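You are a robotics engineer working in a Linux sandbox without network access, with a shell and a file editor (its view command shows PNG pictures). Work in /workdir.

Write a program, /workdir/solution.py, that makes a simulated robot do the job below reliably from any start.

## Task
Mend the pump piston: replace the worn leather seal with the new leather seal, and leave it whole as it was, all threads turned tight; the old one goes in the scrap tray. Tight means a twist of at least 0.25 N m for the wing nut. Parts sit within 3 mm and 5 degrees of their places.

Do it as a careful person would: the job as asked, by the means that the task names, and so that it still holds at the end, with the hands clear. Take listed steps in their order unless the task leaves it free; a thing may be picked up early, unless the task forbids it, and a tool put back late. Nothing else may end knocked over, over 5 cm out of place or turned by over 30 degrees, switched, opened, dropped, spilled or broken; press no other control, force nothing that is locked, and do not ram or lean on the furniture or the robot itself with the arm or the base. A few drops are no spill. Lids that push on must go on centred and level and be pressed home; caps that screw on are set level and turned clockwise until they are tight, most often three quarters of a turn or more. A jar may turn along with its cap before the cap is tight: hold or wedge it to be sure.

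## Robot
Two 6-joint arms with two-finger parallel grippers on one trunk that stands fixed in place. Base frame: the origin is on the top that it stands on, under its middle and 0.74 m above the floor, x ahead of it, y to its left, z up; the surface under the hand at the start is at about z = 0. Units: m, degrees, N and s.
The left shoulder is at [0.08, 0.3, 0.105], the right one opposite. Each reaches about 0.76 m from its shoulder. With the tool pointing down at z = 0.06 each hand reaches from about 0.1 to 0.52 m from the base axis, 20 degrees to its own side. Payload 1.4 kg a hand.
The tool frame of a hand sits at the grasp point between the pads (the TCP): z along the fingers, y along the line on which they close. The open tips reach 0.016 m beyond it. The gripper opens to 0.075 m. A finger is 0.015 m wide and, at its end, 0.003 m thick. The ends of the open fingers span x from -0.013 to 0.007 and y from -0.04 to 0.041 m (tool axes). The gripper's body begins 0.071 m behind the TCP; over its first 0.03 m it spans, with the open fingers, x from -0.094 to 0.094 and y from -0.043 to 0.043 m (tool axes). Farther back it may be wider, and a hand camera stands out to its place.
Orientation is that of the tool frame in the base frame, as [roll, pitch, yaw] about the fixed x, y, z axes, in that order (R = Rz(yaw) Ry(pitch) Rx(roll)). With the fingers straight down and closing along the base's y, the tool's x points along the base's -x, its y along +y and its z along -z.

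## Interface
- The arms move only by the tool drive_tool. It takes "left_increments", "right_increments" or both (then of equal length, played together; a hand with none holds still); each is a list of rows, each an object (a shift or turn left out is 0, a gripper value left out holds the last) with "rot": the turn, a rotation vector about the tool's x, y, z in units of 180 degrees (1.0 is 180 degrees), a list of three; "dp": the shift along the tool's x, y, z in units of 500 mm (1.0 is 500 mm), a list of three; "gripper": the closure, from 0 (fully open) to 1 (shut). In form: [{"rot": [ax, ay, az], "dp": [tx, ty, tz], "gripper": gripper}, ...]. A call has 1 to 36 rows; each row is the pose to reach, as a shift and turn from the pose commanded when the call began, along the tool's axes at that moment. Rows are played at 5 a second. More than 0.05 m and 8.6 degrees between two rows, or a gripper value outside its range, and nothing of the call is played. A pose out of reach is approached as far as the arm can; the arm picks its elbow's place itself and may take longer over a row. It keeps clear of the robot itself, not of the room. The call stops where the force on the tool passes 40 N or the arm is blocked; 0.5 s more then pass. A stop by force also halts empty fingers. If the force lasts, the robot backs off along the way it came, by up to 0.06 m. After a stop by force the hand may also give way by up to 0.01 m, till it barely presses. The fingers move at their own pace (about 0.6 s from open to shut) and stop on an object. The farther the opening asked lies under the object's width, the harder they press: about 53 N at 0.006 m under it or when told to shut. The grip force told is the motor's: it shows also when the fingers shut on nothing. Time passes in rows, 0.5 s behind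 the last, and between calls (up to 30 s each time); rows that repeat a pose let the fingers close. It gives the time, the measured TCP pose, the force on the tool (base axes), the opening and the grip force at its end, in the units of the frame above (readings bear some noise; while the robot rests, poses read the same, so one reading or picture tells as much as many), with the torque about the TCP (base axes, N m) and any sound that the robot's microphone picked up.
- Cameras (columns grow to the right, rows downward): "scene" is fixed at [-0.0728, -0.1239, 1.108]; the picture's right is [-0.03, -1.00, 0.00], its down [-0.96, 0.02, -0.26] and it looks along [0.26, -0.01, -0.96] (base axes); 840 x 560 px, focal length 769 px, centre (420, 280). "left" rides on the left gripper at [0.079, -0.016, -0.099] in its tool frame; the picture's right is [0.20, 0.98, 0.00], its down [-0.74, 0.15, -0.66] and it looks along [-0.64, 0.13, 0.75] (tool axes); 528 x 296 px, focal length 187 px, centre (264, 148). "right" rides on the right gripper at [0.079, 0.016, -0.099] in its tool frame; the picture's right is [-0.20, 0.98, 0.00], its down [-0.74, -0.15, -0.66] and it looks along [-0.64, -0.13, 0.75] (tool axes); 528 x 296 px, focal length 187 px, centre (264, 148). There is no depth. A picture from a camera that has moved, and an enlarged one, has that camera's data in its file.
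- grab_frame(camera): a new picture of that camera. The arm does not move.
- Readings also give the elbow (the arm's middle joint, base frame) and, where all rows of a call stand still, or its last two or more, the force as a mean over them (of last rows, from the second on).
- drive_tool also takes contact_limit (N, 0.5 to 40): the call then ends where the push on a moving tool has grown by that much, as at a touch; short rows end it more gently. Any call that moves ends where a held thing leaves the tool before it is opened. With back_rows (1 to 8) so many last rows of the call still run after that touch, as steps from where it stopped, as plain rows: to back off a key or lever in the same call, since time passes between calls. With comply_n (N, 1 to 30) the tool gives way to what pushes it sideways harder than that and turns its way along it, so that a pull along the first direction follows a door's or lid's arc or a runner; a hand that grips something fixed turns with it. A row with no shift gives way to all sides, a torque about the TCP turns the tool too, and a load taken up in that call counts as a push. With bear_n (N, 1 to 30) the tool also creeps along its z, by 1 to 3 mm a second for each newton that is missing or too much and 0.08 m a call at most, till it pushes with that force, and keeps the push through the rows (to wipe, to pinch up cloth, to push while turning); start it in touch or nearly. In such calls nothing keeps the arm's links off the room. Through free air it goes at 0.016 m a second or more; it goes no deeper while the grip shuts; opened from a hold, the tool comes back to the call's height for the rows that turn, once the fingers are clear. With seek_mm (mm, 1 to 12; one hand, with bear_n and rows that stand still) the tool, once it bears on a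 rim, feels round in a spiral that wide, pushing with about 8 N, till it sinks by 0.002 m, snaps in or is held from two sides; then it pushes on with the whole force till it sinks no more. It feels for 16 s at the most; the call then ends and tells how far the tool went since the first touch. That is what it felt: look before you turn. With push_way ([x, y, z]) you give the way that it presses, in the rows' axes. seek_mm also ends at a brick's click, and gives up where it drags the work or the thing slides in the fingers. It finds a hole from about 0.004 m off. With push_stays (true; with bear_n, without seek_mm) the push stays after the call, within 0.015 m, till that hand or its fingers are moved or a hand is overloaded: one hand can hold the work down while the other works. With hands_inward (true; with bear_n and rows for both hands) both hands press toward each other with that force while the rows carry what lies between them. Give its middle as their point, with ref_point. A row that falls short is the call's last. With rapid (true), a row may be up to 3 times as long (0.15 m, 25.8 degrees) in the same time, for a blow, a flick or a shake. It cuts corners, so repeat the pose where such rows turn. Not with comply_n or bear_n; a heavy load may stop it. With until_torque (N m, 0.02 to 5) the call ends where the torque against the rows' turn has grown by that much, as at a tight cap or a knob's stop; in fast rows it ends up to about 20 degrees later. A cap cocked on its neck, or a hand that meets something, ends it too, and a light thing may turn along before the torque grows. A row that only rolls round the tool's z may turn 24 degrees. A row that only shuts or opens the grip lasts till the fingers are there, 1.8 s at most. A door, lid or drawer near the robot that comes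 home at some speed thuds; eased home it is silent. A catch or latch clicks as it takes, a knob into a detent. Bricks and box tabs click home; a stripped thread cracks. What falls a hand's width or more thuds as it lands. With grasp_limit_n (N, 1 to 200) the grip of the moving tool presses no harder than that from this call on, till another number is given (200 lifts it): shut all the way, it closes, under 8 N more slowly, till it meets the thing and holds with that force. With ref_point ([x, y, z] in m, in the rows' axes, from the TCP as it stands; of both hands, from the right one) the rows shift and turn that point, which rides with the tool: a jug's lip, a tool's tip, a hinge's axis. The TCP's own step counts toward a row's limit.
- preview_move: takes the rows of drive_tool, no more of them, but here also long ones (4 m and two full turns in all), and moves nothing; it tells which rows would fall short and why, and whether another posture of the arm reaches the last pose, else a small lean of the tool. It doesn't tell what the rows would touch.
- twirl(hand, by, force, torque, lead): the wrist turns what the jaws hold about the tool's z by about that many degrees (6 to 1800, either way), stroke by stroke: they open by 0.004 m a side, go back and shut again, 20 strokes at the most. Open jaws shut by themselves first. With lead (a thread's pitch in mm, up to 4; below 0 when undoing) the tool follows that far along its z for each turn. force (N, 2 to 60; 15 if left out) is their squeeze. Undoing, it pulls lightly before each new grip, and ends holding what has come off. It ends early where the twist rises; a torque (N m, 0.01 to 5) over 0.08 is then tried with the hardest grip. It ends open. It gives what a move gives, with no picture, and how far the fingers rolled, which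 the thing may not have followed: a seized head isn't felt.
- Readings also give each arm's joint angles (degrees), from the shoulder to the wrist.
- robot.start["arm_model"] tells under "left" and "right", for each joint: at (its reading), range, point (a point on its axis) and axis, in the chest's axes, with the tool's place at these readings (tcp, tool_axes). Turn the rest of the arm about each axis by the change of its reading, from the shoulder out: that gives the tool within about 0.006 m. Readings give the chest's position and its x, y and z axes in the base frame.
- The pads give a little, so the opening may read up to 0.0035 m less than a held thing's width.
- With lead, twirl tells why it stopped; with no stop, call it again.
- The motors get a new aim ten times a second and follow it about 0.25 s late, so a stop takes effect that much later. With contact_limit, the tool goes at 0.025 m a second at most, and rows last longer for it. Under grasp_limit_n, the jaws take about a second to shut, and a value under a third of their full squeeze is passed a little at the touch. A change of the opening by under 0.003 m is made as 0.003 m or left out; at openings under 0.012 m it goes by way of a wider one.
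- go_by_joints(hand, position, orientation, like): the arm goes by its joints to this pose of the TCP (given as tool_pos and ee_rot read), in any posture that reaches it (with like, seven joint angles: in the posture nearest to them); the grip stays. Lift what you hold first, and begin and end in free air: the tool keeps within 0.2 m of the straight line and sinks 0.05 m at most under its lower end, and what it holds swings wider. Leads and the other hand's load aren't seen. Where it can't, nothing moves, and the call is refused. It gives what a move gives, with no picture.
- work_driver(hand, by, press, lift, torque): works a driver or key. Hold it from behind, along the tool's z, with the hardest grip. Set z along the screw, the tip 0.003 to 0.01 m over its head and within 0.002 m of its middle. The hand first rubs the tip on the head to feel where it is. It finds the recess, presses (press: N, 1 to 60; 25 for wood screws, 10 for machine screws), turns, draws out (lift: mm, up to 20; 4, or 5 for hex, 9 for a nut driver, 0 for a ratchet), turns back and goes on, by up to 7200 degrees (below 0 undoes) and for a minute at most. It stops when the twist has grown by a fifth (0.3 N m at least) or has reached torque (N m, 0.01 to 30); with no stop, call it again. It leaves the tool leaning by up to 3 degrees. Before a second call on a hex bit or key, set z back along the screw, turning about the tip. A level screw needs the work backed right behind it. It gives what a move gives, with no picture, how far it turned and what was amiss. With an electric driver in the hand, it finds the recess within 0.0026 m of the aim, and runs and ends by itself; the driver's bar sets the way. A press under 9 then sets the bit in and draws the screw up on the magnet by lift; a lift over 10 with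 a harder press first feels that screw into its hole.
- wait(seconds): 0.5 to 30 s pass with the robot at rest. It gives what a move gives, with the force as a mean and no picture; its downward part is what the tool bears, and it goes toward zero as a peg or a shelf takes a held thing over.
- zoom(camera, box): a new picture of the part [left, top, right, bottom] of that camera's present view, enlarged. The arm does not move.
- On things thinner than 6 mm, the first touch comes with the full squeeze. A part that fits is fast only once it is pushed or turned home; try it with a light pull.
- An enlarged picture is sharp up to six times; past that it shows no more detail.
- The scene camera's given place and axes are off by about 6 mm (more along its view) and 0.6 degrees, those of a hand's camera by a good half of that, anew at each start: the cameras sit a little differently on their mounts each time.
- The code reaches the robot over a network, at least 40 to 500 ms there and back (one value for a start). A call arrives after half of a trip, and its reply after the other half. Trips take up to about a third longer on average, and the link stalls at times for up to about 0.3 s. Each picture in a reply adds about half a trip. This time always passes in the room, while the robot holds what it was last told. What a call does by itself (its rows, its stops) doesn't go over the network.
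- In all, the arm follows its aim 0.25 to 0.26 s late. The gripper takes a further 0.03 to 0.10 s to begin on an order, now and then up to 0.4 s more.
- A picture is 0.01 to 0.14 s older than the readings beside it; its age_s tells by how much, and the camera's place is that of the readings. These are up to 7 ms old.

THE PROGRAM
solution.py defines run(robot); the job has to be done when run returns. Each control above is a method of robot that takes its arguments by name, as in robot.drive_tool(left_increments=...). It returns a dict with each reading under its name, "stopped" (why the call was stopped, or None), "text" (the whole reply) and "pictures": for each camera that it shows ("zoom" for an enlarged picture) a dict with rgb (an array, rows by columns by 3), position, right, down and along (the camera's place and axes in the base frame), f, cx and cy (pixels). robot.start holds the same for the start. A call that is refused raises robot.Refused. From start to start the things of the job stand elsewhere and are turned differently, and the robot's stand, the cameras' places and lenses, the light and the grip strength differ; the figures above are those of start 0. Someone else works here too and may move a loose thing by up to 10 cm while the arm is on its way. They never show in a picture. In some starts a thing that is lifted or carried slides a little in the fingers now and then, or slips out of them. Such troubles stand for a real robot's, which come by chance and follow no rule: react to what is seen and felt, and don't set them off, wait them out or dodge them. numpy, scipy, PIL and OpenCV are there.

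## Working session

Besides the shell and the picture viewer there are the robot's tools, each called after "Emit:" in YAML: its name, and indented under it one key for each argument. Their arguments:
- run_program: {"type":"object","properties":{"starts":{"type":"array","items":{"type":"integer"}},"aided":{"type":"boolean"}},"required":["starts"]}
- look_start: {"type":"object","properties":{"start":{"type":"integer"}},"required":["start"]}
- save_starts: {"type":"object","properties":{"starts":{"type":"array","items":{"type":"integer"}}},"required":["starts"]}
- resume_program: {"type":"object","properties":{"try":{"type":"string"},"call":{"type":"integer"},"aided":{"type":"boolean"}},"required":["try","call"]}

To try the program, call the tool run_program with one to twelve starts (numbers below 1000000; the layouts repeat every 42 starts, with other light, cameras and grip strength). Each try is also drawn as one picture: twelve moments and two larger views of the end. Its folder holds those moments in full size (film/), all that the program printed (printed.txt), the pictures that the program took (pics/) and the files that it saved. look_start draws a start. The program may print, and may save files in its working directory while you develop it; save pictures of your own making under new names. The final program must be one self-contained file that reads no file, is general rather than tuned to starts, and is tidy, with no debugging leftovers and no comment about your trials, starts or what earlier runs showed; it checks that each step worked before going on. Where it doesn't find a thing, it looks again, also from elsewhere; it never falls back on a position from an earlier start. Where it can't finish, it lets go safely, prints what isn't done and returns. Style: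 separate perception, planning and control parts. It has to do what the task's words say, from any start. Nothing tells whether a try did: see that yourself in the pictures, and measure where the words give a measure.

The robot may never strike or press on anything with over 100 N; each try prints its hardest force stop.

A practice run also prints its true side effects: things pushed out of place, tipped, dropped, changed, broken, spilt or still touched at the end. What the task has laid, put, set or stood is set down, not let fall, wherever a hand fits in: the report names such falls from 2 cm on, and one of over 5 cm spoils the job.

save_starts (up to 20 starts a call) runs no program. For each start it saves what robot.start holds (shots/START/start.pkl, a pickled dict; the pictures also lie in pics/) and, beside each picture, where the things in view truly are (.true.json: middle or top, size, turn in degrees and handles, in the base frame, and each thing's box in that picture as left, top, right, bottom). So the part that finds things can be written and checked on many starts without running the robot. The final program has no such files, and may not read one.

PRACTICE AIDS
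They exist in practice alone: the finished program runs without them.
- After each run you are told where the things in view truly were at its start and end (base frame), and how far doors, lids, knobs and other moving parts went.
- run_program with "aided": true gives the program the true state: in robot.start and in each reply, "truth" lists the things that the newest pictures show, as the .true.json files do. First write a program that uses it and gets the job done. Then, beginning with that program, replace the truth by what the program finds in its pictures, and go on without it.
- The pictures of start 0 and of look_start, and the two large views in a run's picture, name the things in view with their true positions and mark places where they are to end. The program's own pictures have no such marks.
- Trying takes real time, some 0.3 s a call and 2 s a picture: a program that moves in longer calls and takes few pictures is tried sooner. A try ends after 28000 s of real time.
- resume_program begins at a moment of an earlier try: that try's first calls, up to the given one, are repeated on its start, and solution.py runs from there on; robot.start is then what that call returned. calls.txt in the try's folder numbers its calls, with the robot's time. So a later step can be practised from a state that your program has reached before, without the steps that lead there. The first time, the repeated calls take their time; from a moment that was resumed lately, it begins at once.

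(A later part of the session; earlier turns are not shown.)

```bash
cd /workdir && cat src/55_finding.py src/60_planning.py
```

```text
LEAST_SUPPORT, CLEAR_SUPPORT = 0.45, 0.75
ON_TABLE = np.r_[20 * MM, 20 * MM, 3 * MM, 0.8 * DEG, 0.8 * DEG, 15 * DEG]


def spread_of(thing, spread):
    """Keeps a round thing from turning about its own axis in a fit."""
    return spread if thing.symmetry else np.r_[spread[:5], 0.01 * DEG]


def turned(pose, angles):
    return [pose @ frame(turn_z(angle * DEG)) for angle in angles]


def surroundings(thing, pose, margin=20 * MM):
    """The corners of a box around a thing, for a view to take in."""
    points = edge_points(thing)
    spans = zip(points.min(0) - margin, points.max(0) + margin)
    return apply(pose, list(itertools.product(*spans)))


def colour_score(view, thing, rotation, positions):
    """How well a thing's colours, and the table around it, show at each of some positions."""
    shares = [view.likeness(colour, positions[:, None] + points @ rotation.T).mean(1)
              for colour, points in thing.probes]
    return np.prod(shares, axis=0) ** (1 / len(shares))


def sweep(view, thing, centre, radius, cover):
    """The likeliest poses of a thing on the table around centre, by colour, the best first."""
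    steps = np.arange(-radius, radius + MM, thing.grid)
    spots = np.array(list(itertools.product(steps, steps, [0.0]))) + centre * [1, 1, 0]
    spots = spots[(np.linalg.norm(spots - centre, axis=1) <= radius) & (spots[:, 0] > 0.03)]
    spots = spots[view.inside(view.project(spots), -60 if thing is LEAFLET else 0)]
    spots = spots[np.linalg.norm(spots - view.eye, axis=1) < 3.2 * MM * view.focal]
    if isinstance(thing, Part):
        spots = spots[~cover.hides(spots + UP * 9 * MM, view.eye)]
    yaws = np.arange(0, thing.symmetry - DEG, 10 * DEG) if thing.symmetry else [0.0]
    scores = np.array([colour_score(view, thing, turn_z(yaw), spots) for yaw in yaws])
    for _ in range(5):
        if scores.max(initial=0) < 0.35:
            break
        yaw, spot = np.unravel_index(scores.argmax(), scores.shape)
        yield frame(turn_z(yaws[yaw]), spots[spot])
        scores[:, np.linalg.norm(spots - spots[spot], axis=1) < 5 * thing.grid] = 0


def fit_on_table(view, thing, guess, cover, shape=None):
    """How well a thing shows about where it is guessed to rest, and its pose there."""
    if thing is TRAY:
        view, groups = view.reds(), [range(-20, 21, 5), range(70, 111, 5)]
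    elif isinstance(thing, Part):
        groups = [range(0, int(thing.symmetry / DEG) or 1, 10)]
    else:
        groups = [range(-20, 21, 5)]
    fits = [match(view, shape or thing.shape, turned(guess, turns), spread_of(thing, ON_TABLE), cover,
                  reach=4 * thing.grid) for turns in groups]
    fit = max(fits, key=lambda found: found.support ** 2 * found.seen)
    return fit.support * min(1.0, 2 * fit.seen), fit.pose


def sight_on_table(view, thing, guess, cover, shape=None):
    """A thing, or the toppled form in which it shows clearly better, with its pose; or None."""
    merit, pose = fit_on_table(view, thing, guess, cover, shape)
    sightings = [(merit, thing, pose)]
    if isinstance(thing, Part) and merit < CLEAR_SUPPORT:
        for form in (toppled(thing, tilt) for tilt in thing.rests):
            merit, pose = fit_on_table(view, form, guess, cover)
            sightings.append((merit - 0.1, form, pose))
    merit, form, pose = max(sightings, key=lambda sighting: sighting[0])
    return (form, pose) if merit > LEAST_SUPPORT else None


def search(picture, thing, centre, radius, cover, shape=None):
    """Looks for a thing's colours around centre, then closely for its shape. Gives what it sights.

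    picture gives a view, enlarged onto some points if it is given any."""
    for guess in sweep(picture(), thing, centre, radius, cover):
        sighting = sight_on_table(picture(surroundings(thing, guess, 30 * MM)), thing, guess, cover, shape)
        if sighting:
            return sighting
    return None


def sight_fingers(view, tool, gap):
    """The true pose of the tool, from its fingertips in a hand's view."""
    sight = unit(tool[:3, 3] - view.eye)
    guesses = [shifted(tool, sight * depth * MM) for depth in range(-12, 13, 4)]
    return match(view, finger_edges(gap), guesses, np.r_[[5 * MM] * 3, [0.01 * DEG] * 3], reach=12 * MM)


def sight_piston(view, shape, expected, cover, rough):
    """The piston in a hand's view. With rough, the arm's own errors are still unknown."""
    if not rough:
        return match(view, shape, [expected], np.r_[[4 * MM] * 3, [0.6 * DEG] * 3], cover, 12 * MM, swing=True)
    sight = unit(expected[:3, 3] - view.eye)
    guesses = [pose for depth in (-30, -15, 0, 15, 30)
               for pose in turned(shifted(expected, sight * depth * MM), (-8, -4, 0, 4, 8))]
    return match(view, shape, guesses, np.r_[[20 * MM] * 3, [5 * DEG] * 3], cover, 55 * MM, swing=True)


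def sight_on_rod(view, part, foot, heights, yaws, cover):
    """A part on the rod, whose foot is given, near one of some heights and headings."""
    guesses = [frame(turn_z(yaw), foot + UP * height) for height in heights for yaw in yaws]
    loose = np.r_[0.7 * MM, 0.7 * MM, 4 * MM, 1 * DEG, 1 * DEG, 10 * DEG]
    fit = match(view, part.shape, guesses, spread_of(part, loose), cover, reach=1 * MM)
    on_axis = frame(turn_z(heading(fit.pose[:3, 0])), np.r_[foot[:2], fit.pose[2, 3]])
    strict = loose * [0.04, 0.04, 1, 0.05, 0.05, 1]
    return Match(align(view, part.shape, on_axis, spread_of(part, strict), cover).pose, fit.support, fit.seen)


def sight_held(view, part, expected, tool, cover):
    """A part in the fingers, which may have slid or swivelled there."""
    pivot = apply(tool, PAD)
    spread = spread_of(part, np.r_[[4 * MM] * 3, [4 * DEG] * 3])
    fit = match(view, part.shape, [expected], spread, cover, reach=5 * MM)
    if fit.support > LEAST_SUPPORT + 0.05:
        return fit
    guesses = [frame(turn(tool[:3, 1] * swivel * DEG), pivot - UP * drop * MM) @ shifted(expected, -pivot)
               for swivel in range(-30, 31, 10) for drop in (-4, 0, 4, 8)]
    return max(fit, match(view, part.shape, guesses, spread, cover, reach=10 * MM), key=lambda m: m.support)


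# ======================================================================== planning

JOINT_MARGIN = 2.5 * DEG
LINK_RADIUS = 40 * MM
LIFT_OFF = 8 * MM
HOVER = 55 * MM
NUT_GRIP = grip_of(NUT, 10 * DEG)
PITCHES = np.array([0, 8, 15, 22, 29, 35]) * DEG


class Bench:
    """What is known to stand where."""

    def __init__(self):
        self.poses = {}
        self.lost = set()
        self.views = []

    def rod(self, height=0.0):
        return self.poses[PISTON][:3, 3] + UP * height

    def height_of(self, part):
        return self.poses[part][2, 3] - self.rod()[2]

    def stack(self):
        """The parts that are on the rod, from the lowest up."""
        parts = [thing for thing, pose in self.poses.items() if isinstance(thing, Part)
                 and np.linalg.norm((pose[:3, 3] - self.rod())[:2]) < 10 * MM]
        return sorted(parts, key=self.height_of)

    def is_seated(self, part):
        return part in self.stack() and abs(self.height_of(part) - part.seat) < 2 * MM

    def is_in_tray(self, part):
        if part not in self.poses:
            return False
        place = apply(inverse(self.poses[TRAY]), self.poses[part][:3, 3])
        return bool((np.abs(place) < np.array([32, 42, 18]) * MM).all())

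    def piston_shape(self, without=()):
        """The piston with the parts that are on it, in its own frame."""
        origin = inverse(self.poses[PISTON])
        return Group([PISTON.shape, *((part.shape, origin @ self.poses[part])
                                      for part in self.stack() if part not in without)])

    def stand(self, thing, pose):
        """Notes a thing as resting level, in place of whatever was known of it."""
        for known in [known for known in self.poses if upright(known) is upright(thing)]:
            del self.poses[known]
            self.lost.discard(known)
        self.poses[thing] = frame(turn_z(heading(pose[:3, 0])), pose[:3, 3])

    def shape(self, without=()):
        return Group([(thing.shape, pose) for thing, pose in self.poses.items() if thing not in without])

    def cover(self, thing):
        """The other things, as far as they can hide the given one or be taken for it."""
        walls = [(TRAY_WALLS, self.poses[TRAY])] if isinstance(thing, Part) and TRAY in self.poses else []
        carried = self.stack() if thing is PISTON and PISTON in self.poses else []
        return Group([self.shape(without=[thing, TRAY, *carried, *self.lost]), *walls])

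    def is_bare(self, spot, radius):
        """Whether some view has shown nothing but table around a spot."""
        points = spot + rounds((0, 0), (radius / MM / 2, 0), (radius / MM, 0))
        return any(np.percentile(view.likeness(GREEN, points), 5) > 0.35 for view in self.views)


def arm_shape(arm, joints):
    points, tool = arm.chain.walk(joints)[1], arm.model.pose(joints)
    links = [(Tube(0, 50, -40, np.linalg.norm(end - start) / MM + 40),
              frame(turn_between(UP, end - start), start)) for start, end in zip(points[1:3], points[2:4])]
    return Group([*links, *((Block(corners), tool) for corners in hand_blocks(OPEN))])


def stowed_joints(arm):
    """The posture in which an arm is out of the way, swung to its own side."""
    return np.array([80 * np.sign(arm.chain.base[1] * arm.chain.axes[0, 2]), -28, 105, 74, 90, 0]) * DEG


def fixtures(arms):
    """The camera's post and the arms' feet."""
    return Group([Tube(0, 50, 0, 65), Tube(0, 30, 0, 400),
                  *((Tube(0, 60, 0, 150), frame(None, arm.chain.base * [1, 1, 0])) for arm in arms)])


def clearance(arm, path, obstacles, gap, load=None):
    """For each set of joint angles, how far the arm and its load stay from the obstacles."""
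    points = hand_points(round(gap, 2))
    points = points if load is None else np.vstack([points, load])
    shares = np.linspace(0, 1, 6)[:, None]
    hands, links = [], []
    for joints in path:
        pivots = arm.chain.walk(joints + arm.model.errors[:6])[1]
        hands.append(apply(arm.model.pose(joints), points))
        links.append(np.vstack([pivots[2] + (pivots[1] - pivots[2]) * shares / 2,
                                pivots[2] + (pivots[3] - pivots[2]) * shares, pivots[4]]))
    near_hand = obstacles.distance(np.vstack(hands)).reshape(len(path), -1).min(1)
    near_links = obstacles.distance(np.vstack(links)).reshape(len(path), -1).min(1)
    return np.minimum(near_hand, near_links - LINK_RADIUS)


def ease(arm, poses, obstacles, gap, margin=4 * MM):
    """How easily the tool takes all of some poses: 1 at best, below 0 where it cannot."""
    path = [arm.model.joints(pose) for pose in poses]
    room = min(map(arm.chain.room, path)) - JOINT_MARGIN
    if room < 0:
        return -1.0
    spare = clearance(arm, path, obstacles, gap).min() - margin
    return min(room / (8 * DEG), spare / (20 * MM), 1.0)


def bearing(arm, position):
    return heading(position - arm.chain.base)


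def tool_at(position, yaw, grip):
    return frame(turn_z(yaw), position) @ inverse(grip)


@dataclass
class Station:
    """A place where a part is taken or left, with the way straight up from it that has to be free.
    yaws are the only headings allowed, if the part is not round."""

    position: np.ndarray
    rise: float
    obstacles: Shape
    yaws: list = None


def best_yaw(arm, part, grip, station):
    """The easiest heading of the hand at a station, as (merit, yaw)."""
    ahead = bearing(arm, station.position)
    options = []
    for yaw in station.yaws or ahead + np.arange(-90, 91, 15) * DEG:
        poses = [tool_at(station.position + UP * height, yaw, grip) for height in (0, station.rise)]
        merit = ease(arm, poses, station.obstacles, part.opening)
        options.append((merit * (1 - 0.2 * abs(wrap(yaw - ahead))) if merit > 0 else merit, yaw))
    return max(options)


def steadiness(arm, position):
    """From 1 down: the farther out the arm works, the more it sags and strays."""
    return float(np.clip((0.62 - np.linalg.norm((position - arm.chain.base)[:2])) / 0.2, 0.1, 1.0))


def plan_carry(arm, part, source, goal, pitches):
    """The fingers' lean that serves best at both ends of a carry, as (merit, pitch)."""
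    options = [(-1.0, 0.0)]
    for pitch in pitches:
        merit = min(best_yaw(arm, part, grip_of(part, pitch), station)[0] for station in (source, goal))
        if merit > 0:
            merit = np.sqrt(merit) * (1 - 1.2 * pitch)
            merit *= min(steadiness(arm, station.position) for station in (source, goal))
        options.append((merit, pitch))
    return max(options)


def righting_moves(lying):
    """Ways to turn a toppled part up as far as the hand can lean near the table, the farthest first.

    Each is the grip on it, the form that it has when it is set down, and the same grip on that form."""
    for swing in range(85, 0, -15):
        raised = toppled(lying.part, max(lying.tilt - swing, 0))
        for grip in (grip_of(lying, (45 - swing) * DEG),
                     grip_of(lying, (swing - 40) * DEG) @ frame(turn_z(np.pi))):
            yield grip, raised, grip @ lying.lie @ inverse(raised.lie)


def leaned(arm, pose, pivot, angle):
    """A pose tipped about a pivot, so that the fingers point farther out from the arm's base."""
    rotation = turn(np.cross(along(bearing(arm, pivot)), UP) * angle)
    return frame(rotation, pivot) @ shifted(pose, -pivot)


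def turning_pose(arm, position, yaw, grip):
    """The tool's pose on the nut, leaning out just as far as the wrist's range demands."""
    level = pose = tool_at(position, yaw, grip)
    lean = 0.0
    for _ in range(4):
        joints = arm.model.joints(pose)
        excess = 5 * DEG if joints is None else joints[3] - arm.chain.limits[3, 1] + JOINT_MARGIN
        lean = np.clip(lean + excess / 1.1, 0, 14 * DEG)
        pose = leaned(arm, level, position + UP * NUT.waist, lean)
    return pose


def strain_at_nut(arm, rod):
    """How far the hand has to lean for half turns of the nut; infinite where it cannot make them."""
    poses = [turning_pose(arm, rod + UP * ROD_TOP, bearing(arm, rod) + swing, NUT_GRIP)
             for swing in np.linspace(-90, 90, 7) * DEG]
    if min(arm.chain.room(arm.model.joints(pose)) for pose in poses) < JOINT_MARGIN / 2:
        return np.inf
    return max(angle_between((pose @ NUT_GRIP)[:3, 2], UP) for pose in poses)


def viewpoint(arm, target, aside, distance, obstacles, margin=25 * MM):
    """The steepest safe pose from which the hand's camera sees a target: straight below the
    fingers if they are empty and there is room for that, else to one side of them."""
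    rotation = turn_z(bearing(arm, target) + aside) @ DOWNWARD
    offset = arm.mount[:3, 3]
    leans, own_side = np.arange(0, 50, 5) * DEG, np.sign(offset[1])
    below = [] if arm.part else [(lean, (-0.38, -offset[1] / distance, 1)) for lean in leans]
    beside = itertools.product(leans, [(-0.55, 0.55 * own_side, 1), (-0.38, -0.85 * own_side, 1)])
    for lean, sight in [*below, *beside]:
        pose = frame(rotation, target - rotation @ (offset + unit(sight) * distance))
        pose = leaned(arm, pose, target, lean)
        if pose[2, 3] > 65 * MM and ease(arm, [pose], obstacles, OPEN, margin) > 0:
            return pose
    return None


def joint_path(corners):
    """Steps of joint angles from corner to corner, at a pace that suits a row each."""
    path = []
    for start, end in zip(corners, corners[1:]):
        longest = np.abs((end - start) * [1.3, 1.3, 1.1, 1, 1, 1]).max()
        path.extend(np.linspace(start, end, int(np.ceil(longest / (7 * DEG))) + 1)[1:])
    return path


def routes(start, goal):
    """Corners of ways between two sets of joint angles, the most direct first: raised at the
    shoulder by more and more, and then also swung aside at the base."""
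    swing, lift = np.eye(6)[:2] * [[DEG], [-DEG]]
    for first, last in sorted(itertools.product((0, 5, 10, 17, 26, 38), repeat=2), key=sum):
        yield [start, start + first * lift, goal + last * lift, goal]
    for aside, height in itertools.product((20, -20, 40, -40), (10, 26)):
        first, last = start + height * lift, goal + height * lift
        yield [start, first, first + aside * swing, last + aside * swing, last, goal]


def plan_transit(arm, goal, obstacles, gap, load=None):
    """A path of joint angles to the goal's that keeps clear of the obstacles, or None."""
    start = arm.joints
    obstacles = Group([obstacles, box((-2000, 2000), (-2000, 2000), (-500, 0))])
    ends = clearance(arm, [start, goal], obstacles, gap, load)
    wanted = 25 * MM if len(arm.model.sightings) < 3 else 14 * MM
    best = (-np.inf, None)
    for corners in routes(start, goal):
        path = joint_path(corners) or [goal]
        tips = np.array([arm.model.pose(joints)[:3, 3] for joints in [start, *path]])
        allowed = [end - 2 * MM + 0.15 * np.linalg.norm(tips[1:] - tip, axis=1)
                   for end, tip in zip(ends, tips[[0, -1]])]
        spare = (clearance(arm, path, obstacles, gap, load) - np.minimum(np.minimum(*allowed), wanted)).min()
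        if spare >= 0:
            return path
        best = max(best, (spare, path), key=lambda option: option[0])
    return best[1] if best[0] > -wanted / 2 else None


def parking_spots(bench, arm, part, obstacles):
    """Bare places near the rod where a part can wait for an arm, the handiest first."""
    steps = np.arange(-0.28, 0.281, 0.02)
    spots = np.array(list(itertools.product(steps, steps, [0.0]))) + bench.rod() * [1, 1, 0]
    spots = spots[obstacles.distance(spots + UP * 8 * MM) > part.radius + 40 * MM]
    out = np.linalg.norm((spots - arm.chain.base)[:, :2], axis=1)
    cost = np.linalg.norm(spots - bench.rod(), axis=1) + 1.5 * np.maximum(np.abs(out - 0.31) - 0.05, 0)
    grip = grip_of(part, 15 * DEG)
    for spot in spots[np.argsort(cost)]:
        if bench.is_bare(spot, part.radius + 20 * MM):
            if ease(arm, [tool_at(spot, bearing(arm, spot), grip)], obstacles, part.opening) > 0.8:
                yield spot


def tray_stations(bench, arm, obstacles):
    """Places on the tray's floor for the worn seal, from the middle toward the arm."""
    tray = bench.poses[TRAY]
    walls = Group([obstacles, (TRAY_WALLS, tray)])
    toward = np.clip(tray[:3, :3].T @ -along(bearing(arm, tray[:3, 3])) * 25, [-10, -18, 0], [10, 18, 0]) * MM
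    return [Station(apply(tray, toward * share + UP * TRAY_FLOOR), 40 * MM, walls) for share in (0, 0.5, 1)]
```

```bash
cd /workdir && cat src/70_control.py src/80_skills.py
```

```text
# ======================================================================== control

class Setback(Exception):
    """A step did not work out."""


def by_way(way):
    """Indexes a table that has a row for each way of turning and a column for each joint."""
    return (way > 0).astype(int), np.arange(6)


class Arm:
    """One arm. Its joints are soft and stick, so commands lead the motion by the friction."""

    FRICTION = np.array([[0.4, 1.15, 1.2, 1.15, 1.15, 1.0], [0.4, 0.85, 0.85, 1.15, 1.15, 1.0]]) * DEG
    FINE_JOINTS = [1, 3, 4]

    def __init__(self, robot, side):
        self.robot, self.side = robot, side
        self.chain = Chain(robot.start, side)
        self.model = Calibration(self.chain)
        self.readings = robot.start
        self.camera = Camera(robot, side)
        self.mount = inverse(self.read_pose()) @ self.camera.whole.pose
        self.command = None
        self.lead = self.FRICTION.copy()
        self.breakaway = np.full((2, 6), 1.7 * DEG)
        self.part = self.grip = None

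    def reading(self, name):
        return self.readings[f"{self.side}_{name}"]

    def read_pose(self):
        rotation = Rotation.from_euler("xyz", self.reading("ee_rot"), degrees=True).as_matrix()
        return frame(rotation, self.reading("tool_pos"))

    @property
    def joints(self):
        joints = self.chain.joints(self.read_pose())
        return np.radians(self.reading("joint angles"))[Chain.JOINTS] if joints is None else joints

    @property
    def pose(self):
        return self.model.pose(self.joints)

    @property
    def gap(self):
        return self.reading("finger_gap")

    def solve(self, pose):
        joints = self.model.joints(pose)
        if self.chain.room(joints) < 0:
            raise Setback(f"a pose is out of the {self.side} arm's reach")
        return joints

    def within_range(self, joints):
        return np.clip(joints, self.chain.limits[:, 0] + 0.8 * DEG, self.chain.limits[:, 1] - 0.8 * DEG)

    def forget_command(self):
        """The robot resets both arms' aims when either is stopped; the next move sets this one anew."""
        self.command = None

    def relax(self):
        """Aims the arm at where it stands: it stops pressing, and its aim is known."""
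        joints = self.within_range(self.joints)
        pose = self.chain.pose(joints)
        angles = Rotation.from_matrix(pose[:3, :3]).as_euler("xyz", degrees=True)
        self.readings = self.robot.go_by_joints(hand=self.side, position=pose[:3, 3].tolist(),
                                                orientation=angles.tolist())
        self.command = joints

    def rows_between(self, start, end, rapid):
        """Joint angles from start to end, in as few rows as the robot accepts."""
        change = difference(self.chain.pose(end), self.chain.pose(start)) / (3 if rapid else 1)
        size = max(np.linalg.norm(change[:3]) / (45 * MM), np.linalg.norm(change[3:]) / (8.3 * DEG))
        return list(np.linspace(start, end, int(size) + 2)[1:])

    def play(self, aims, gap=None, **options):
        """Commands joint angles row by row. Gives the reason if the robot stopped short."""
        if self.command is None:
            self.relax()
        aims = [self.command, *map(self.within_range, aims)]
        aims = [row for start, end in zip(aims, aims[1:])
                for row in self.rows_between(start, end, options.get("rapid"))]
        closure = {} if gap is None else {"gripper": float(np.clip(1 - gap / OPEN, 0, 1))}
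        for first in range(0, len(aims), 36):
            origin, rotation, rows = inverse(self.chain.pose(self.command)), np.zeros(3), []
            for self.command in aims[first:first + 36]:
                step = origin @ self.chain.pose(self.command)
                rotation = rotvec_near(step[:3, :3], rotation)
                rows.append({"dp": (step[:3, 3] / 0.5).tolist(), "rot": (rotation / np.pi).tolist(), **closure})
            self.readings = self.robot.drive_tool(**{f"{self.side}_increments": rows}, **options)
            stopped = self.readings["stopped"]
            if stopped or "out of reach" in self.readings["text"]:
                self.forget_command()
                return stopped or "out of reach"
        return None

    def glide(self, path, free=True, **options):
        """Follows a path of joint angles. A move through free air also teaches the friction."""
        anchor, way, run, aims = self.joints, np.zeros(6), np.zeros(6), []
        for joints in path:
            step = np.where(np.abs(joints - anchor) > 0.2 * DEG, joints - anchor, 0.0)
            run = np.where(step * run < 0, step, run + step)
            anchor, way = anchor + step, np.sign(run)
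            aims.append(joints + way * self.lead[by_way(way)])
        stopped = self.play([*aims, aims[-1], path[-1]], **options)
        if free and not stopped:
            shortfall = (path[-1] - self.joints) * way * (np.abs(run) > 1.5 * DEG)
            self.lead[by_way(way)] += 0.4 * shortfall
            self.lead = np.clip(self.lead, 0.4 * self.FRICTION, 1.6 * self.FRICTION)
        return stopped

    def straight(self, pose, step=12 * MM):
        """The joint angles along a straight line to a pose."""
        start = self.pose
        change = difference(pose, start)
        count = int(max(np.linalg.norm(change[:3]) / step, np.linalg.norm(change[3:]) / (5 * DEG))) + 1
        return [self.solve(displaced(start, change * (i + 1) / count)) for i in range(count)]

    def trim(self, point, target, tolerance):
        """Nudges a point of the tool frame onto a target, by pulses that just unstick the joints."""
        fine = self.FINE_JOINTS
        for _ in range(8):
            before, pose = self.joints, self.pose
            miss = target - apply(pose, point)
            if np.linalg.norm(miss * [1, 1, 0.5]) < tolerance:
                break
            jacobian = self.chain.jacobian(before + self.model.errors[:6])
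            levers = (jacobian[:3].T + np.cross(jacobian[3:].T, pose[:3, :3] @ point))[fine]
            need = np.zeros(6)
            need[fine] = np.linalg.solve(levers.T, miss)
            need[fine] *= np.linalg.norm(levers * need[fine, None] * [1, 1, 0.5], axis=1) > tolerance / 2
            need = np.clip(need, -0.8 * DEG, 0.8 * DEG)
            way = np.sign(need)
            side = by_way(way)
            stopped = self.play([before + way * self.breakaway[side] + 1.5 * need, before + need / 2])
            if stopped:
                return stopped
            shortfall = (need - (self.joints - before)) * way
            self.breakaway[side] = np.clip(self.breakaway[side] + 1.3 * shortfall, 0.9 * DEG, 3 * DEG)
        return None

    def sinking_way(self, position):
        """How a point that the tool carries shifts for each unit that the arm sinks."""
        _, points, axes = self.chain.walk(self.joints + self.model.errors[:6])
        way = np.cross(axes[1], position - points[1])
        return -way / way[2]

    def sink(self, depth):
        """Goes down, or up, by the shoulder alone; the other joints stay stuck and so hold the aim."""
        start = self.joints
        rate = self.chain.jacobian(start)[2, 1]
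        return self.glide(np.linspace(start, start - np.eye(6)[1] * depth / rate, 3)[1:], free=False)

    def set_gap(self, gap, **options):
        """Opens or shuts the fingers, while the arm stays where it is and stops pressing."""
        return self.play([self.joints] * 2, gap=gap, **options)

    def shut(self, squeeze):
        """Closes the fingers and waits until they press with about that force."""
        stopped = self.play([self.joints] * 5, gap=0.0, grasp_limit_n=squeeze)
        for _ in range(4):
            if stopped or self.reading("grasp_force") > 0.55 * squeeze:
                break
            stopped = self.play([self.command], gap=0.0)
        return stopped

    @property
    def load_pose(self):
        return self.pose @ self.grip

    def load_points(self):
        """Points around the held part, in the tool frame."""
        if self.part is None:
            return None
        radius = self.part.radius / MM
        return apply(self.grip, rounds((radius, 0), (radius / 2, 0), (radius, 15)))

    def cover(self):
        """What of the hand and its load stands in its camera's way."""
        load = [(self.part.shape, self.load_pose)] if self.part else []
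        return Group([(fingers_shape(self.gap), self.pose), *load])

    def picture(self, points=None):
        """A view from the hand's camera, enlarged onto some points if they are given."""
        return self.camera.picture(self.pose @ self.mount, points)


# ======================================================================== skills

class Hand:
    """What one arm can do at the bench, with its camera to guide it."""

    LOOKOUT = np.array([0, -28, 105, 85, 90, 0]) * DEG
    CALIBRATION_VIEWS = [(0, 270), (45, 250), (85, 220), (-85, 220), (-45, 240), (0, 220),
                         (25, 290), (-25, 290), (65, 200), (-65, 200)]

    def __init__(self, arm, other, bench):
        self.arm, self.bench = arm, bench
        self.fixtures = Group([fixtures([arm, other]), arm_shape(other, stowed_joints(other))])
        self.stowed = self.knows_fingers = False

    # ---- moving

    def obstacles(self, without=()):
        """What to keep clear of. The other arm is always stowed while this one works."""
        return Group([self.bench.shape(without), self.fixtures])

    def check(self, stopped):
        """Raises a setback if a move was cut short or the held part is gone."""
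        arm = self.arm
        if arm.part and not self.holds(arm.part):
            part, arm.part = arm.part, None
            self.bench.stand(part, arm.load_pose)
            self.bench.lost.add(part)
            raise Setback(f"the {part.name} left the fingers")
        if stopped:
            raise Setback(f"the {arm.side} arm stopped: {stopped}")

    def holds(self, part):
        return -7 * MM < self.arm.gap - part.width < 3 * MM and self.arm.reading("grasp_force") > 3

    def way_to(self, goal, gap=OPEN):
        """A free path to a pose, or to a set of joint angles; None if there is none."""
        arm = self.arm
        goal = arm.solve(goal) if goal.ndim == 2 else goal
        return plan_transit(arm, goal, self.obstacles(), arm.gap if arm.part else gap, arm.load_points())

    def travel(self, goal, gap=OPEN):
        arm, path = self.arm, self.way_to(goal, gap)
        if path is None:
            raise Setback(f"the {arm.side} arm finds no free way")
        self.stowed = False
        self.check(arm.glide(path, gap=None if arm.part else gap))

    def slide(self, pose, step=12 * MM, free=False):
        self.check(self.arm.glide(self.arm.straight(pose, step), free))

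    def fold(self, joints):
        """Draws the arm in above everything on the bench, to a posture in which it stays there."""
        arm = self.arm
        if arm.model.sightings:
            return self.travel(joints)
        raised = arm.joints if arm.pose[2, 3] > 0.22 else arm.joints - np.eye(6)[1] * 15 * DEG
        corners = [arm.joints, raised, np.r_[arm.joints[0], joints[1:]], joints]
        self.stowed = False
        self.check(arm.glide(joint_path(corners)))

    def stow(self):
        """Swings the arm out to its side, clear of the bench and of the other arm."""
        if not self.stowed:
            self.fold(stowed_joints(self.arm))
            self.stowed = True
            self.arm.forget_command()

    def clear_of(self, pose, way, distance):
        """A pose shifted some way, by as much of a distance as the arm reaches."""
        arm = self.arm
        poses = [shifted(pose, way * share) for share in np.linspace(distance, 0, 12)]
        return next((p for p in poses if arm.chain.room(arm.model.joints(p)) > JOINT_MARGIN), pose)

    def backed_off(self, pose):
        return self.clear_of(pose, -pose[:3, 2], HOVER)

    def lift(self, height):
        """Raises the held part at least until its foot is that high."""
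        arm = self.arm
        self.slide(self.clear_of(shifted(arm.pose, UP * (height - arm.load_pose[2, 3])), UP, 10 * MM))
        for _ in range(3):
            if arm.load_pose[2, 3] < height - MM:
                self.check(arm.sink(arm.load_pose[2, 3] - height - 3 * MM))

    def retreat(self):
        """Gets the hand out of whatever it was doing: empty fingers open, a held part goes up."""
        arm = self.arm
        arm.relax()
        if arm.part:
            on_rod = np.linalg.norm((arm.load_pose[:3, 3] - self.bench.rod())[:2]) < 40 * MM
            height = ROD_TOP + LIFT_OFF if on_rod else 40 * MM
            if arm.load_pose[2, 3] < height:
                self.lift(height)
        elif arm.pose[2, 3] < 50 * MM or clearance(arm, [arm.joints], self.obstacles(), arm.gap)[0] < 12 * MM:
            arm.set_gap(min(arm.gap + 25 * MM, OPEN))
            self.slide(self.backed_off(arm.pose))

    def view_from_above(self, target, distance, asides=(0, 30, -30, 60, -60)):
        for aside in asides:
            pose = viewpoint(self.arm, target, aside * DEG, distance, self.obstacles())
            if pose is not None:
                self.travel(pose)
                return True
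        return False

    # ---- looking

    def calibrate(self):
        """Learns the arm's errors from views of the piston with the wrist turned in many ways."""
        arm = self.arm
        for aside, distance in self.CALIBRATION_VIEWS:
            if len(arm.model.sightings) >= 6 and self.knows_fingers:
                break
            if not self.view_from_above(self.bench.rod(60 * MM), distance * MM, [aside]):
                continue
            rough = len(arm.model.sightings) < 3
            view = arm.picture() if rough or not self.knows_fingers else self.piston_picture()
            if not self.knows_fingers:
                fingers = sight_fingers(view, arm.pose, arm.gap)
                if fingers.support < 0.75:
                    continue
                arm.mount, self.knows_fingers = inverse(fingers.pose) @ view.pose, True
                view.pose = arm.pose @ arm.mount
            self.locate_rod(view, rough=rough)
        if len(arm.model.sightings) < 3:
            self.bench.lost.add(PISTON)
            raise Setback(f"the {arm.side} hand cannot make out the piston")

    def piston_picture(self):
        return self.arm.picture(apply(self.bench.poses[PISTON], lattice((-55, 55), (-75, 75), (0, 150))))

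    def locate_rod(self, view, without=(), rough=False):
        """Where the rod's foot is for this arm as it stands, or None. Good views teach the arm."""
        arm, piston = self.arm, self.bench.poses[PISTON]
        fit = sight_piston(view, self.bench.piston_shape(without), piston, arm.cover(), rough)
        if fit.support < 0.5:
            return None
        top = frame(None, UP * ROD_TOP)
        seen = inverse(arm.pose) @ fit.pose @ top
        if fit.seen > 0.7 and all(np.abs(arm.joints - old).max() > 3 * DEG for old, *_ in arm.model.sightings):
            arm.model.learn(arm.joints, seen, piston @ top)
            view.pose = arm.pose @ arm.mount
        return (arm.pose @ seen)[:3, 3] - UP * ROD_TOP

    def see_rod(self, without=()):
        """A new view of the piston, and the rod's foot in it."""
        for _ in range(2):
            view = self.piston_picture()
            foot = self.locate_rod(view, without)
            if foot is not None:
                return view, foot
        self.bench.lost.add(PISTON)
        raise Setback("the piston is not where it was")

    def see_on_rod(self, part, heights, yaws=(0.0,)):
        """The rod's foot and the pose of a part on the rod, which is None if it does not show."""
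        bench = self.bench
        view, foot = self.see_rod(without=[part])
        below = bench.piston_shape(without=[part]), frame(bench.poses[PISTON][:3, :3], foot)
        fit = sight_on_rod(view, part, foot, heights, yaws, Group([self.arm.cover(), below]))
        if fit.support < LEAST_SUPPORT:
            return foot, None
        bench.stand(part, frame(fit.pose[:3, :3], bench.rod(fit.pose[2, 3] - foot[2])))
        return foot, fit.pose

    def see_held(self, view=None):
        """Measures how the part lies in the fingers. Tells whether it showed."""
        arm = self.arm
        view = view or arm.picture(surroundings(arm.part, arm.load_pose, 12 * MM))
        fingers = Group([(fingers_shape(arm.gap), arm.pose)])
        fit = sight_held(view, arm.part, arm.load_pose, arm.pose, fingers)
        if fit.support > LEAST_SUPPORT:
            arm.grip = inverse(arm.pose) @ fit.pose
        return fit.support > LEAST_SUPPORT

    def see_rod_and_held(self):
        """The rod's foot, from a view that also shows how the part lies in the fingers."""
        view, foot = self.see_rod()
        if not (self.see_held(view) or self.see_held()):
            raise Setback(f"the {self.arm.part.name} does not show in the fingers")
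        return foot

    def see_on_table(self, thing):
        """Looks for a thing where it should be, then all around. Gives the form in which it shows."""
        arm, bench, sought = self.arm, self.bench, upright(thing)
        expected, cover = bench.poses[thing], Group([arm.cover(), bench.cover(thing)])
        sighting = None
        if thing is not TRAY:
            sighting = sight_on_table(arm.picture(surroundings(thing, expected)), sought, expected, cover)
        sighting = sighting or search(arm.picture, sought, expected[:3, 3], 0.16, cover)
        if sighting is None:
            bench.lost.add(thing)
            return None
        form, pose = sighting
        bench.stand(form, shifted(pose, -UP * pose[2, 3]) if thing is TRAY else pose)
        return form

    # ---- taking and leaving

    def station_of(self, part):
        """Where a part is to be taken from."""
        pose = self.bench.poses[part]
        yaws = list(heading(pose[:3, 0]) + np.arange(0, 2 * np.pi, part.symmetry)) if part.symmetry else None
        if part in self.bench.stack():
            return self.rod_station(part, self.bench.height_of(part))
        return Station(pose[:3, 3], 30 * MM, self.obstacles(without=[part]), yaws)

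    def rod_station(self, part, height):
        return Station(self.bench.rod(height), max(ROD_TOP - height, 0) + LIFT_OFF,
                       self.obstacles(without=[part, PISTON, *self.bench.stack()]))

    def heading_at(self, part, grip, station):
        merit, yaw = best_yaw(self.arm, part, grip, station)
        if merit < 0:
            raise Setback(f"the {self.arm.side} hand has no room for the {part.name}")
        return yaw

    def close_on(self, part, position, yaw, grip):
        """Goes in along the fingers, and grips a part that stands at a position."""
        arm = self.arm
        target = tool_at(position, yaw, grip)
        self.slide(shifted(target, UP * 6 * MM), free=True)
        self.check(arm.trim(grip[:3, 3], position - arm.sinking_way(position) * 6 * MM, 1.2 * MM))
        for _ in range(3):
            height = (arm.pose @ grip)[2, 3] - position[2]
            if height > 2 * MM:
                self.check(arm.sink(height))
        stopped = arm.shut(part.squeeze)
        if stopped or not self.holds(part):
            arm.set_gap(part.opening)
            self.slide(self.backed_off(target))
            self.bench.lost.add(part)
            raise Setback(f"the fingers missed the {part.name}")
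        grip = inverse(arm.pose) @ frame(turn_z(yaw), position)
        arm.part, arm.grip = part, shifted(grip, [0, -grip[1, 3], 0])
        del self.bench.poses[part]

    def take(self, part, grip):
        """Takes a part off the rod or off the table, and lifts it clear."""
        for _ in range(4):
            station = self.station_of(part)
            position, yaw = station.position, self.heading_at(part, grip, station)
            self.travel(self.backed_off(tool_at(position, yaw, grip)), part.opening)
            if part in self.bench.stack():
                position = self.see_rod()[1] + UP * self.bench.height_of(part)
            elif self.see_on_table(part) is part:
                position = self.bench.poses[part][:3, 3]
                if part.symmetry:
                    yaw += wrap(heading(self.bench.poses[part][:3, 0]) - yaw, part.symmetry)
            else:
                raise Setback(f"the {part.name} is not as it was")
            if np.linalg.norm(position - station.position) < 12 * MM:
                break
        self.close_on(part, position, yaw, grip)
        self.lift(position[2] + station.rise)

    def let_go(self):
        arm = self.arm
        part, arm.part = arm.part, None
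        self.bench.stand(part, arm.load_pose)
        self.check(arm.set_gap(min(part.width + 12 * MM, part.opening)))
        self.slide(self.backed_off(arm.pose))

    def lower(self, position, yaw):
        """Brings the held part down until it rests at a position. Tells whether it got there."""
        arm = self.arm
        for press in np.array([2.5, 6.0]) * MM:
            self.slide(tool_at(position - UP * press, yaw, arm.grip), step=7 * MM)
            if arm.load_pose[2, 3] - position[2] < 3.5 * MM:
                return True
        return arm.load_pose[2, 3] - position[2] < 9 * MM

    def above(self, station, yaw):
        """The pose in which the held part hovers over a station."""
        return self.clear_of(tool_at(station.position + UP * station.rise, yaw, self.arm.grip), UP, 10 * MM)

    def set_down(self, station):
        """Stands the held part on the table or on the tray's floor, and sees it stand there."""
        arm, part = self.arm, self.arm.part
        yaw = self.heading_at(part, arm.grip, station)
        self.travel(self.above(station, yaw))
        self.see_held()
        if not self.lower(station.position, yaw):
            raise Setback(f"something is in the way of the {part.name}")
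        self.let_go()
        if not self.see_on_table(part):
            raise Setback(f"the {part.name} does not show where it was set down")

    def put_down_anyhow(self):
        """Lowers the held part until it touches whatever is below it, and lets go."""
        arm = self.arm
        arm.glide(arm.straight(shifted(arm.pose, -UP * (arm.load_pose[2, 3] + 5 * MM))), False, contact_limit=12)
        self.let_go()

    # ---- the rod

    def is_on_rod(self, foot):
        """Whether the rod, whose foot is given, has entered the held part's hole."""
        offset = self.arm.load_pose[:3, 3] - foot
        return offset[2] < ROD_TOP - 2 * MM and np.linalg.norm(offset[:2]) < 3 * MM

    def line_up(self, yaw):
        """Brings the held part's hole to where it will sink onto the rod's end. Gives the rod's foot."""
        arm = self.arm
        for _ in range(6):
            foot = self.see_rod_and_held()
            hole, end = arm.load_pose[:3, 3], foot + UP * ROD_TOP
            way, height = arm.sinking_way(hole), hole[2] - end[2]
            miss, tilt = np.linalg.norm(hole + way * height - end), angle_between(arm.load_pose[:3, 2], UP)
            if miss < 0.7 * MM and 0.5 * MM < height < 6 * MM and tilt < 2.5 * DEG or self.is_on_rod(foot):
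                break
            target = end - way * 3 * MM
            if np.linalg.norm(target - hole) > 3.5 * MM or tilt > 2 * DEG:
                self.slide(tool_at(target + UP * MM, yaw, arm.grip), free=True)
            self.check(arm.trim(arm.grip[:3, 3], target, 0.4 * MM))
        return foot

    def start_on_rod(self, yaw, depth):
        """Gets the held part's hole onto the rod's end, by some depth. Gives the rod's foot."""
        arm, part = self.arm, self.arm.part
        self.travel(self.clear_of(tool_at(self.bench.rod(ROD_TOP + LIFT_OFF), yaw, arm.grip), UP, 10 * MM))
        for _ in range(4):
            foot = self.line_up(yaw)
            self.check(arm.sink(arm.load_pose[2, 3] - foot[2] - ROD_TOP + depth + 2 * MM))
            foot = self.see_rod_and_held()
            if self.is_on_rod(foot):
                return foot
            arm.relax()
            self.lift(foot[2] + ROD_TOP + 2 * MM)
        raise Setback(f"the {part.name} does not go onto the rod")

    def put_on_rod(self):
        """Slides the held part down the rod to its seat, and sees that it lies there."""
        arm, part = self.arm, self.arm.part
        yaw = self.heading_at(part, arm.grip, self.rod_station(part, part.seat))
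        foot = self.start_on_rod(yaw, 5 * MM)
        self.lower(foot + UP * part.seat, yaw)
        self.let_go()
        _, pose = self.see_on_rod(part, part.seat + np.array([0, 4, 8]) * MM)
        if pose is None or not self.bench.is_seated(part):
            self.bench.lost.add(part)
            raise Setback(f"the {part.name} is not on its seat")
```

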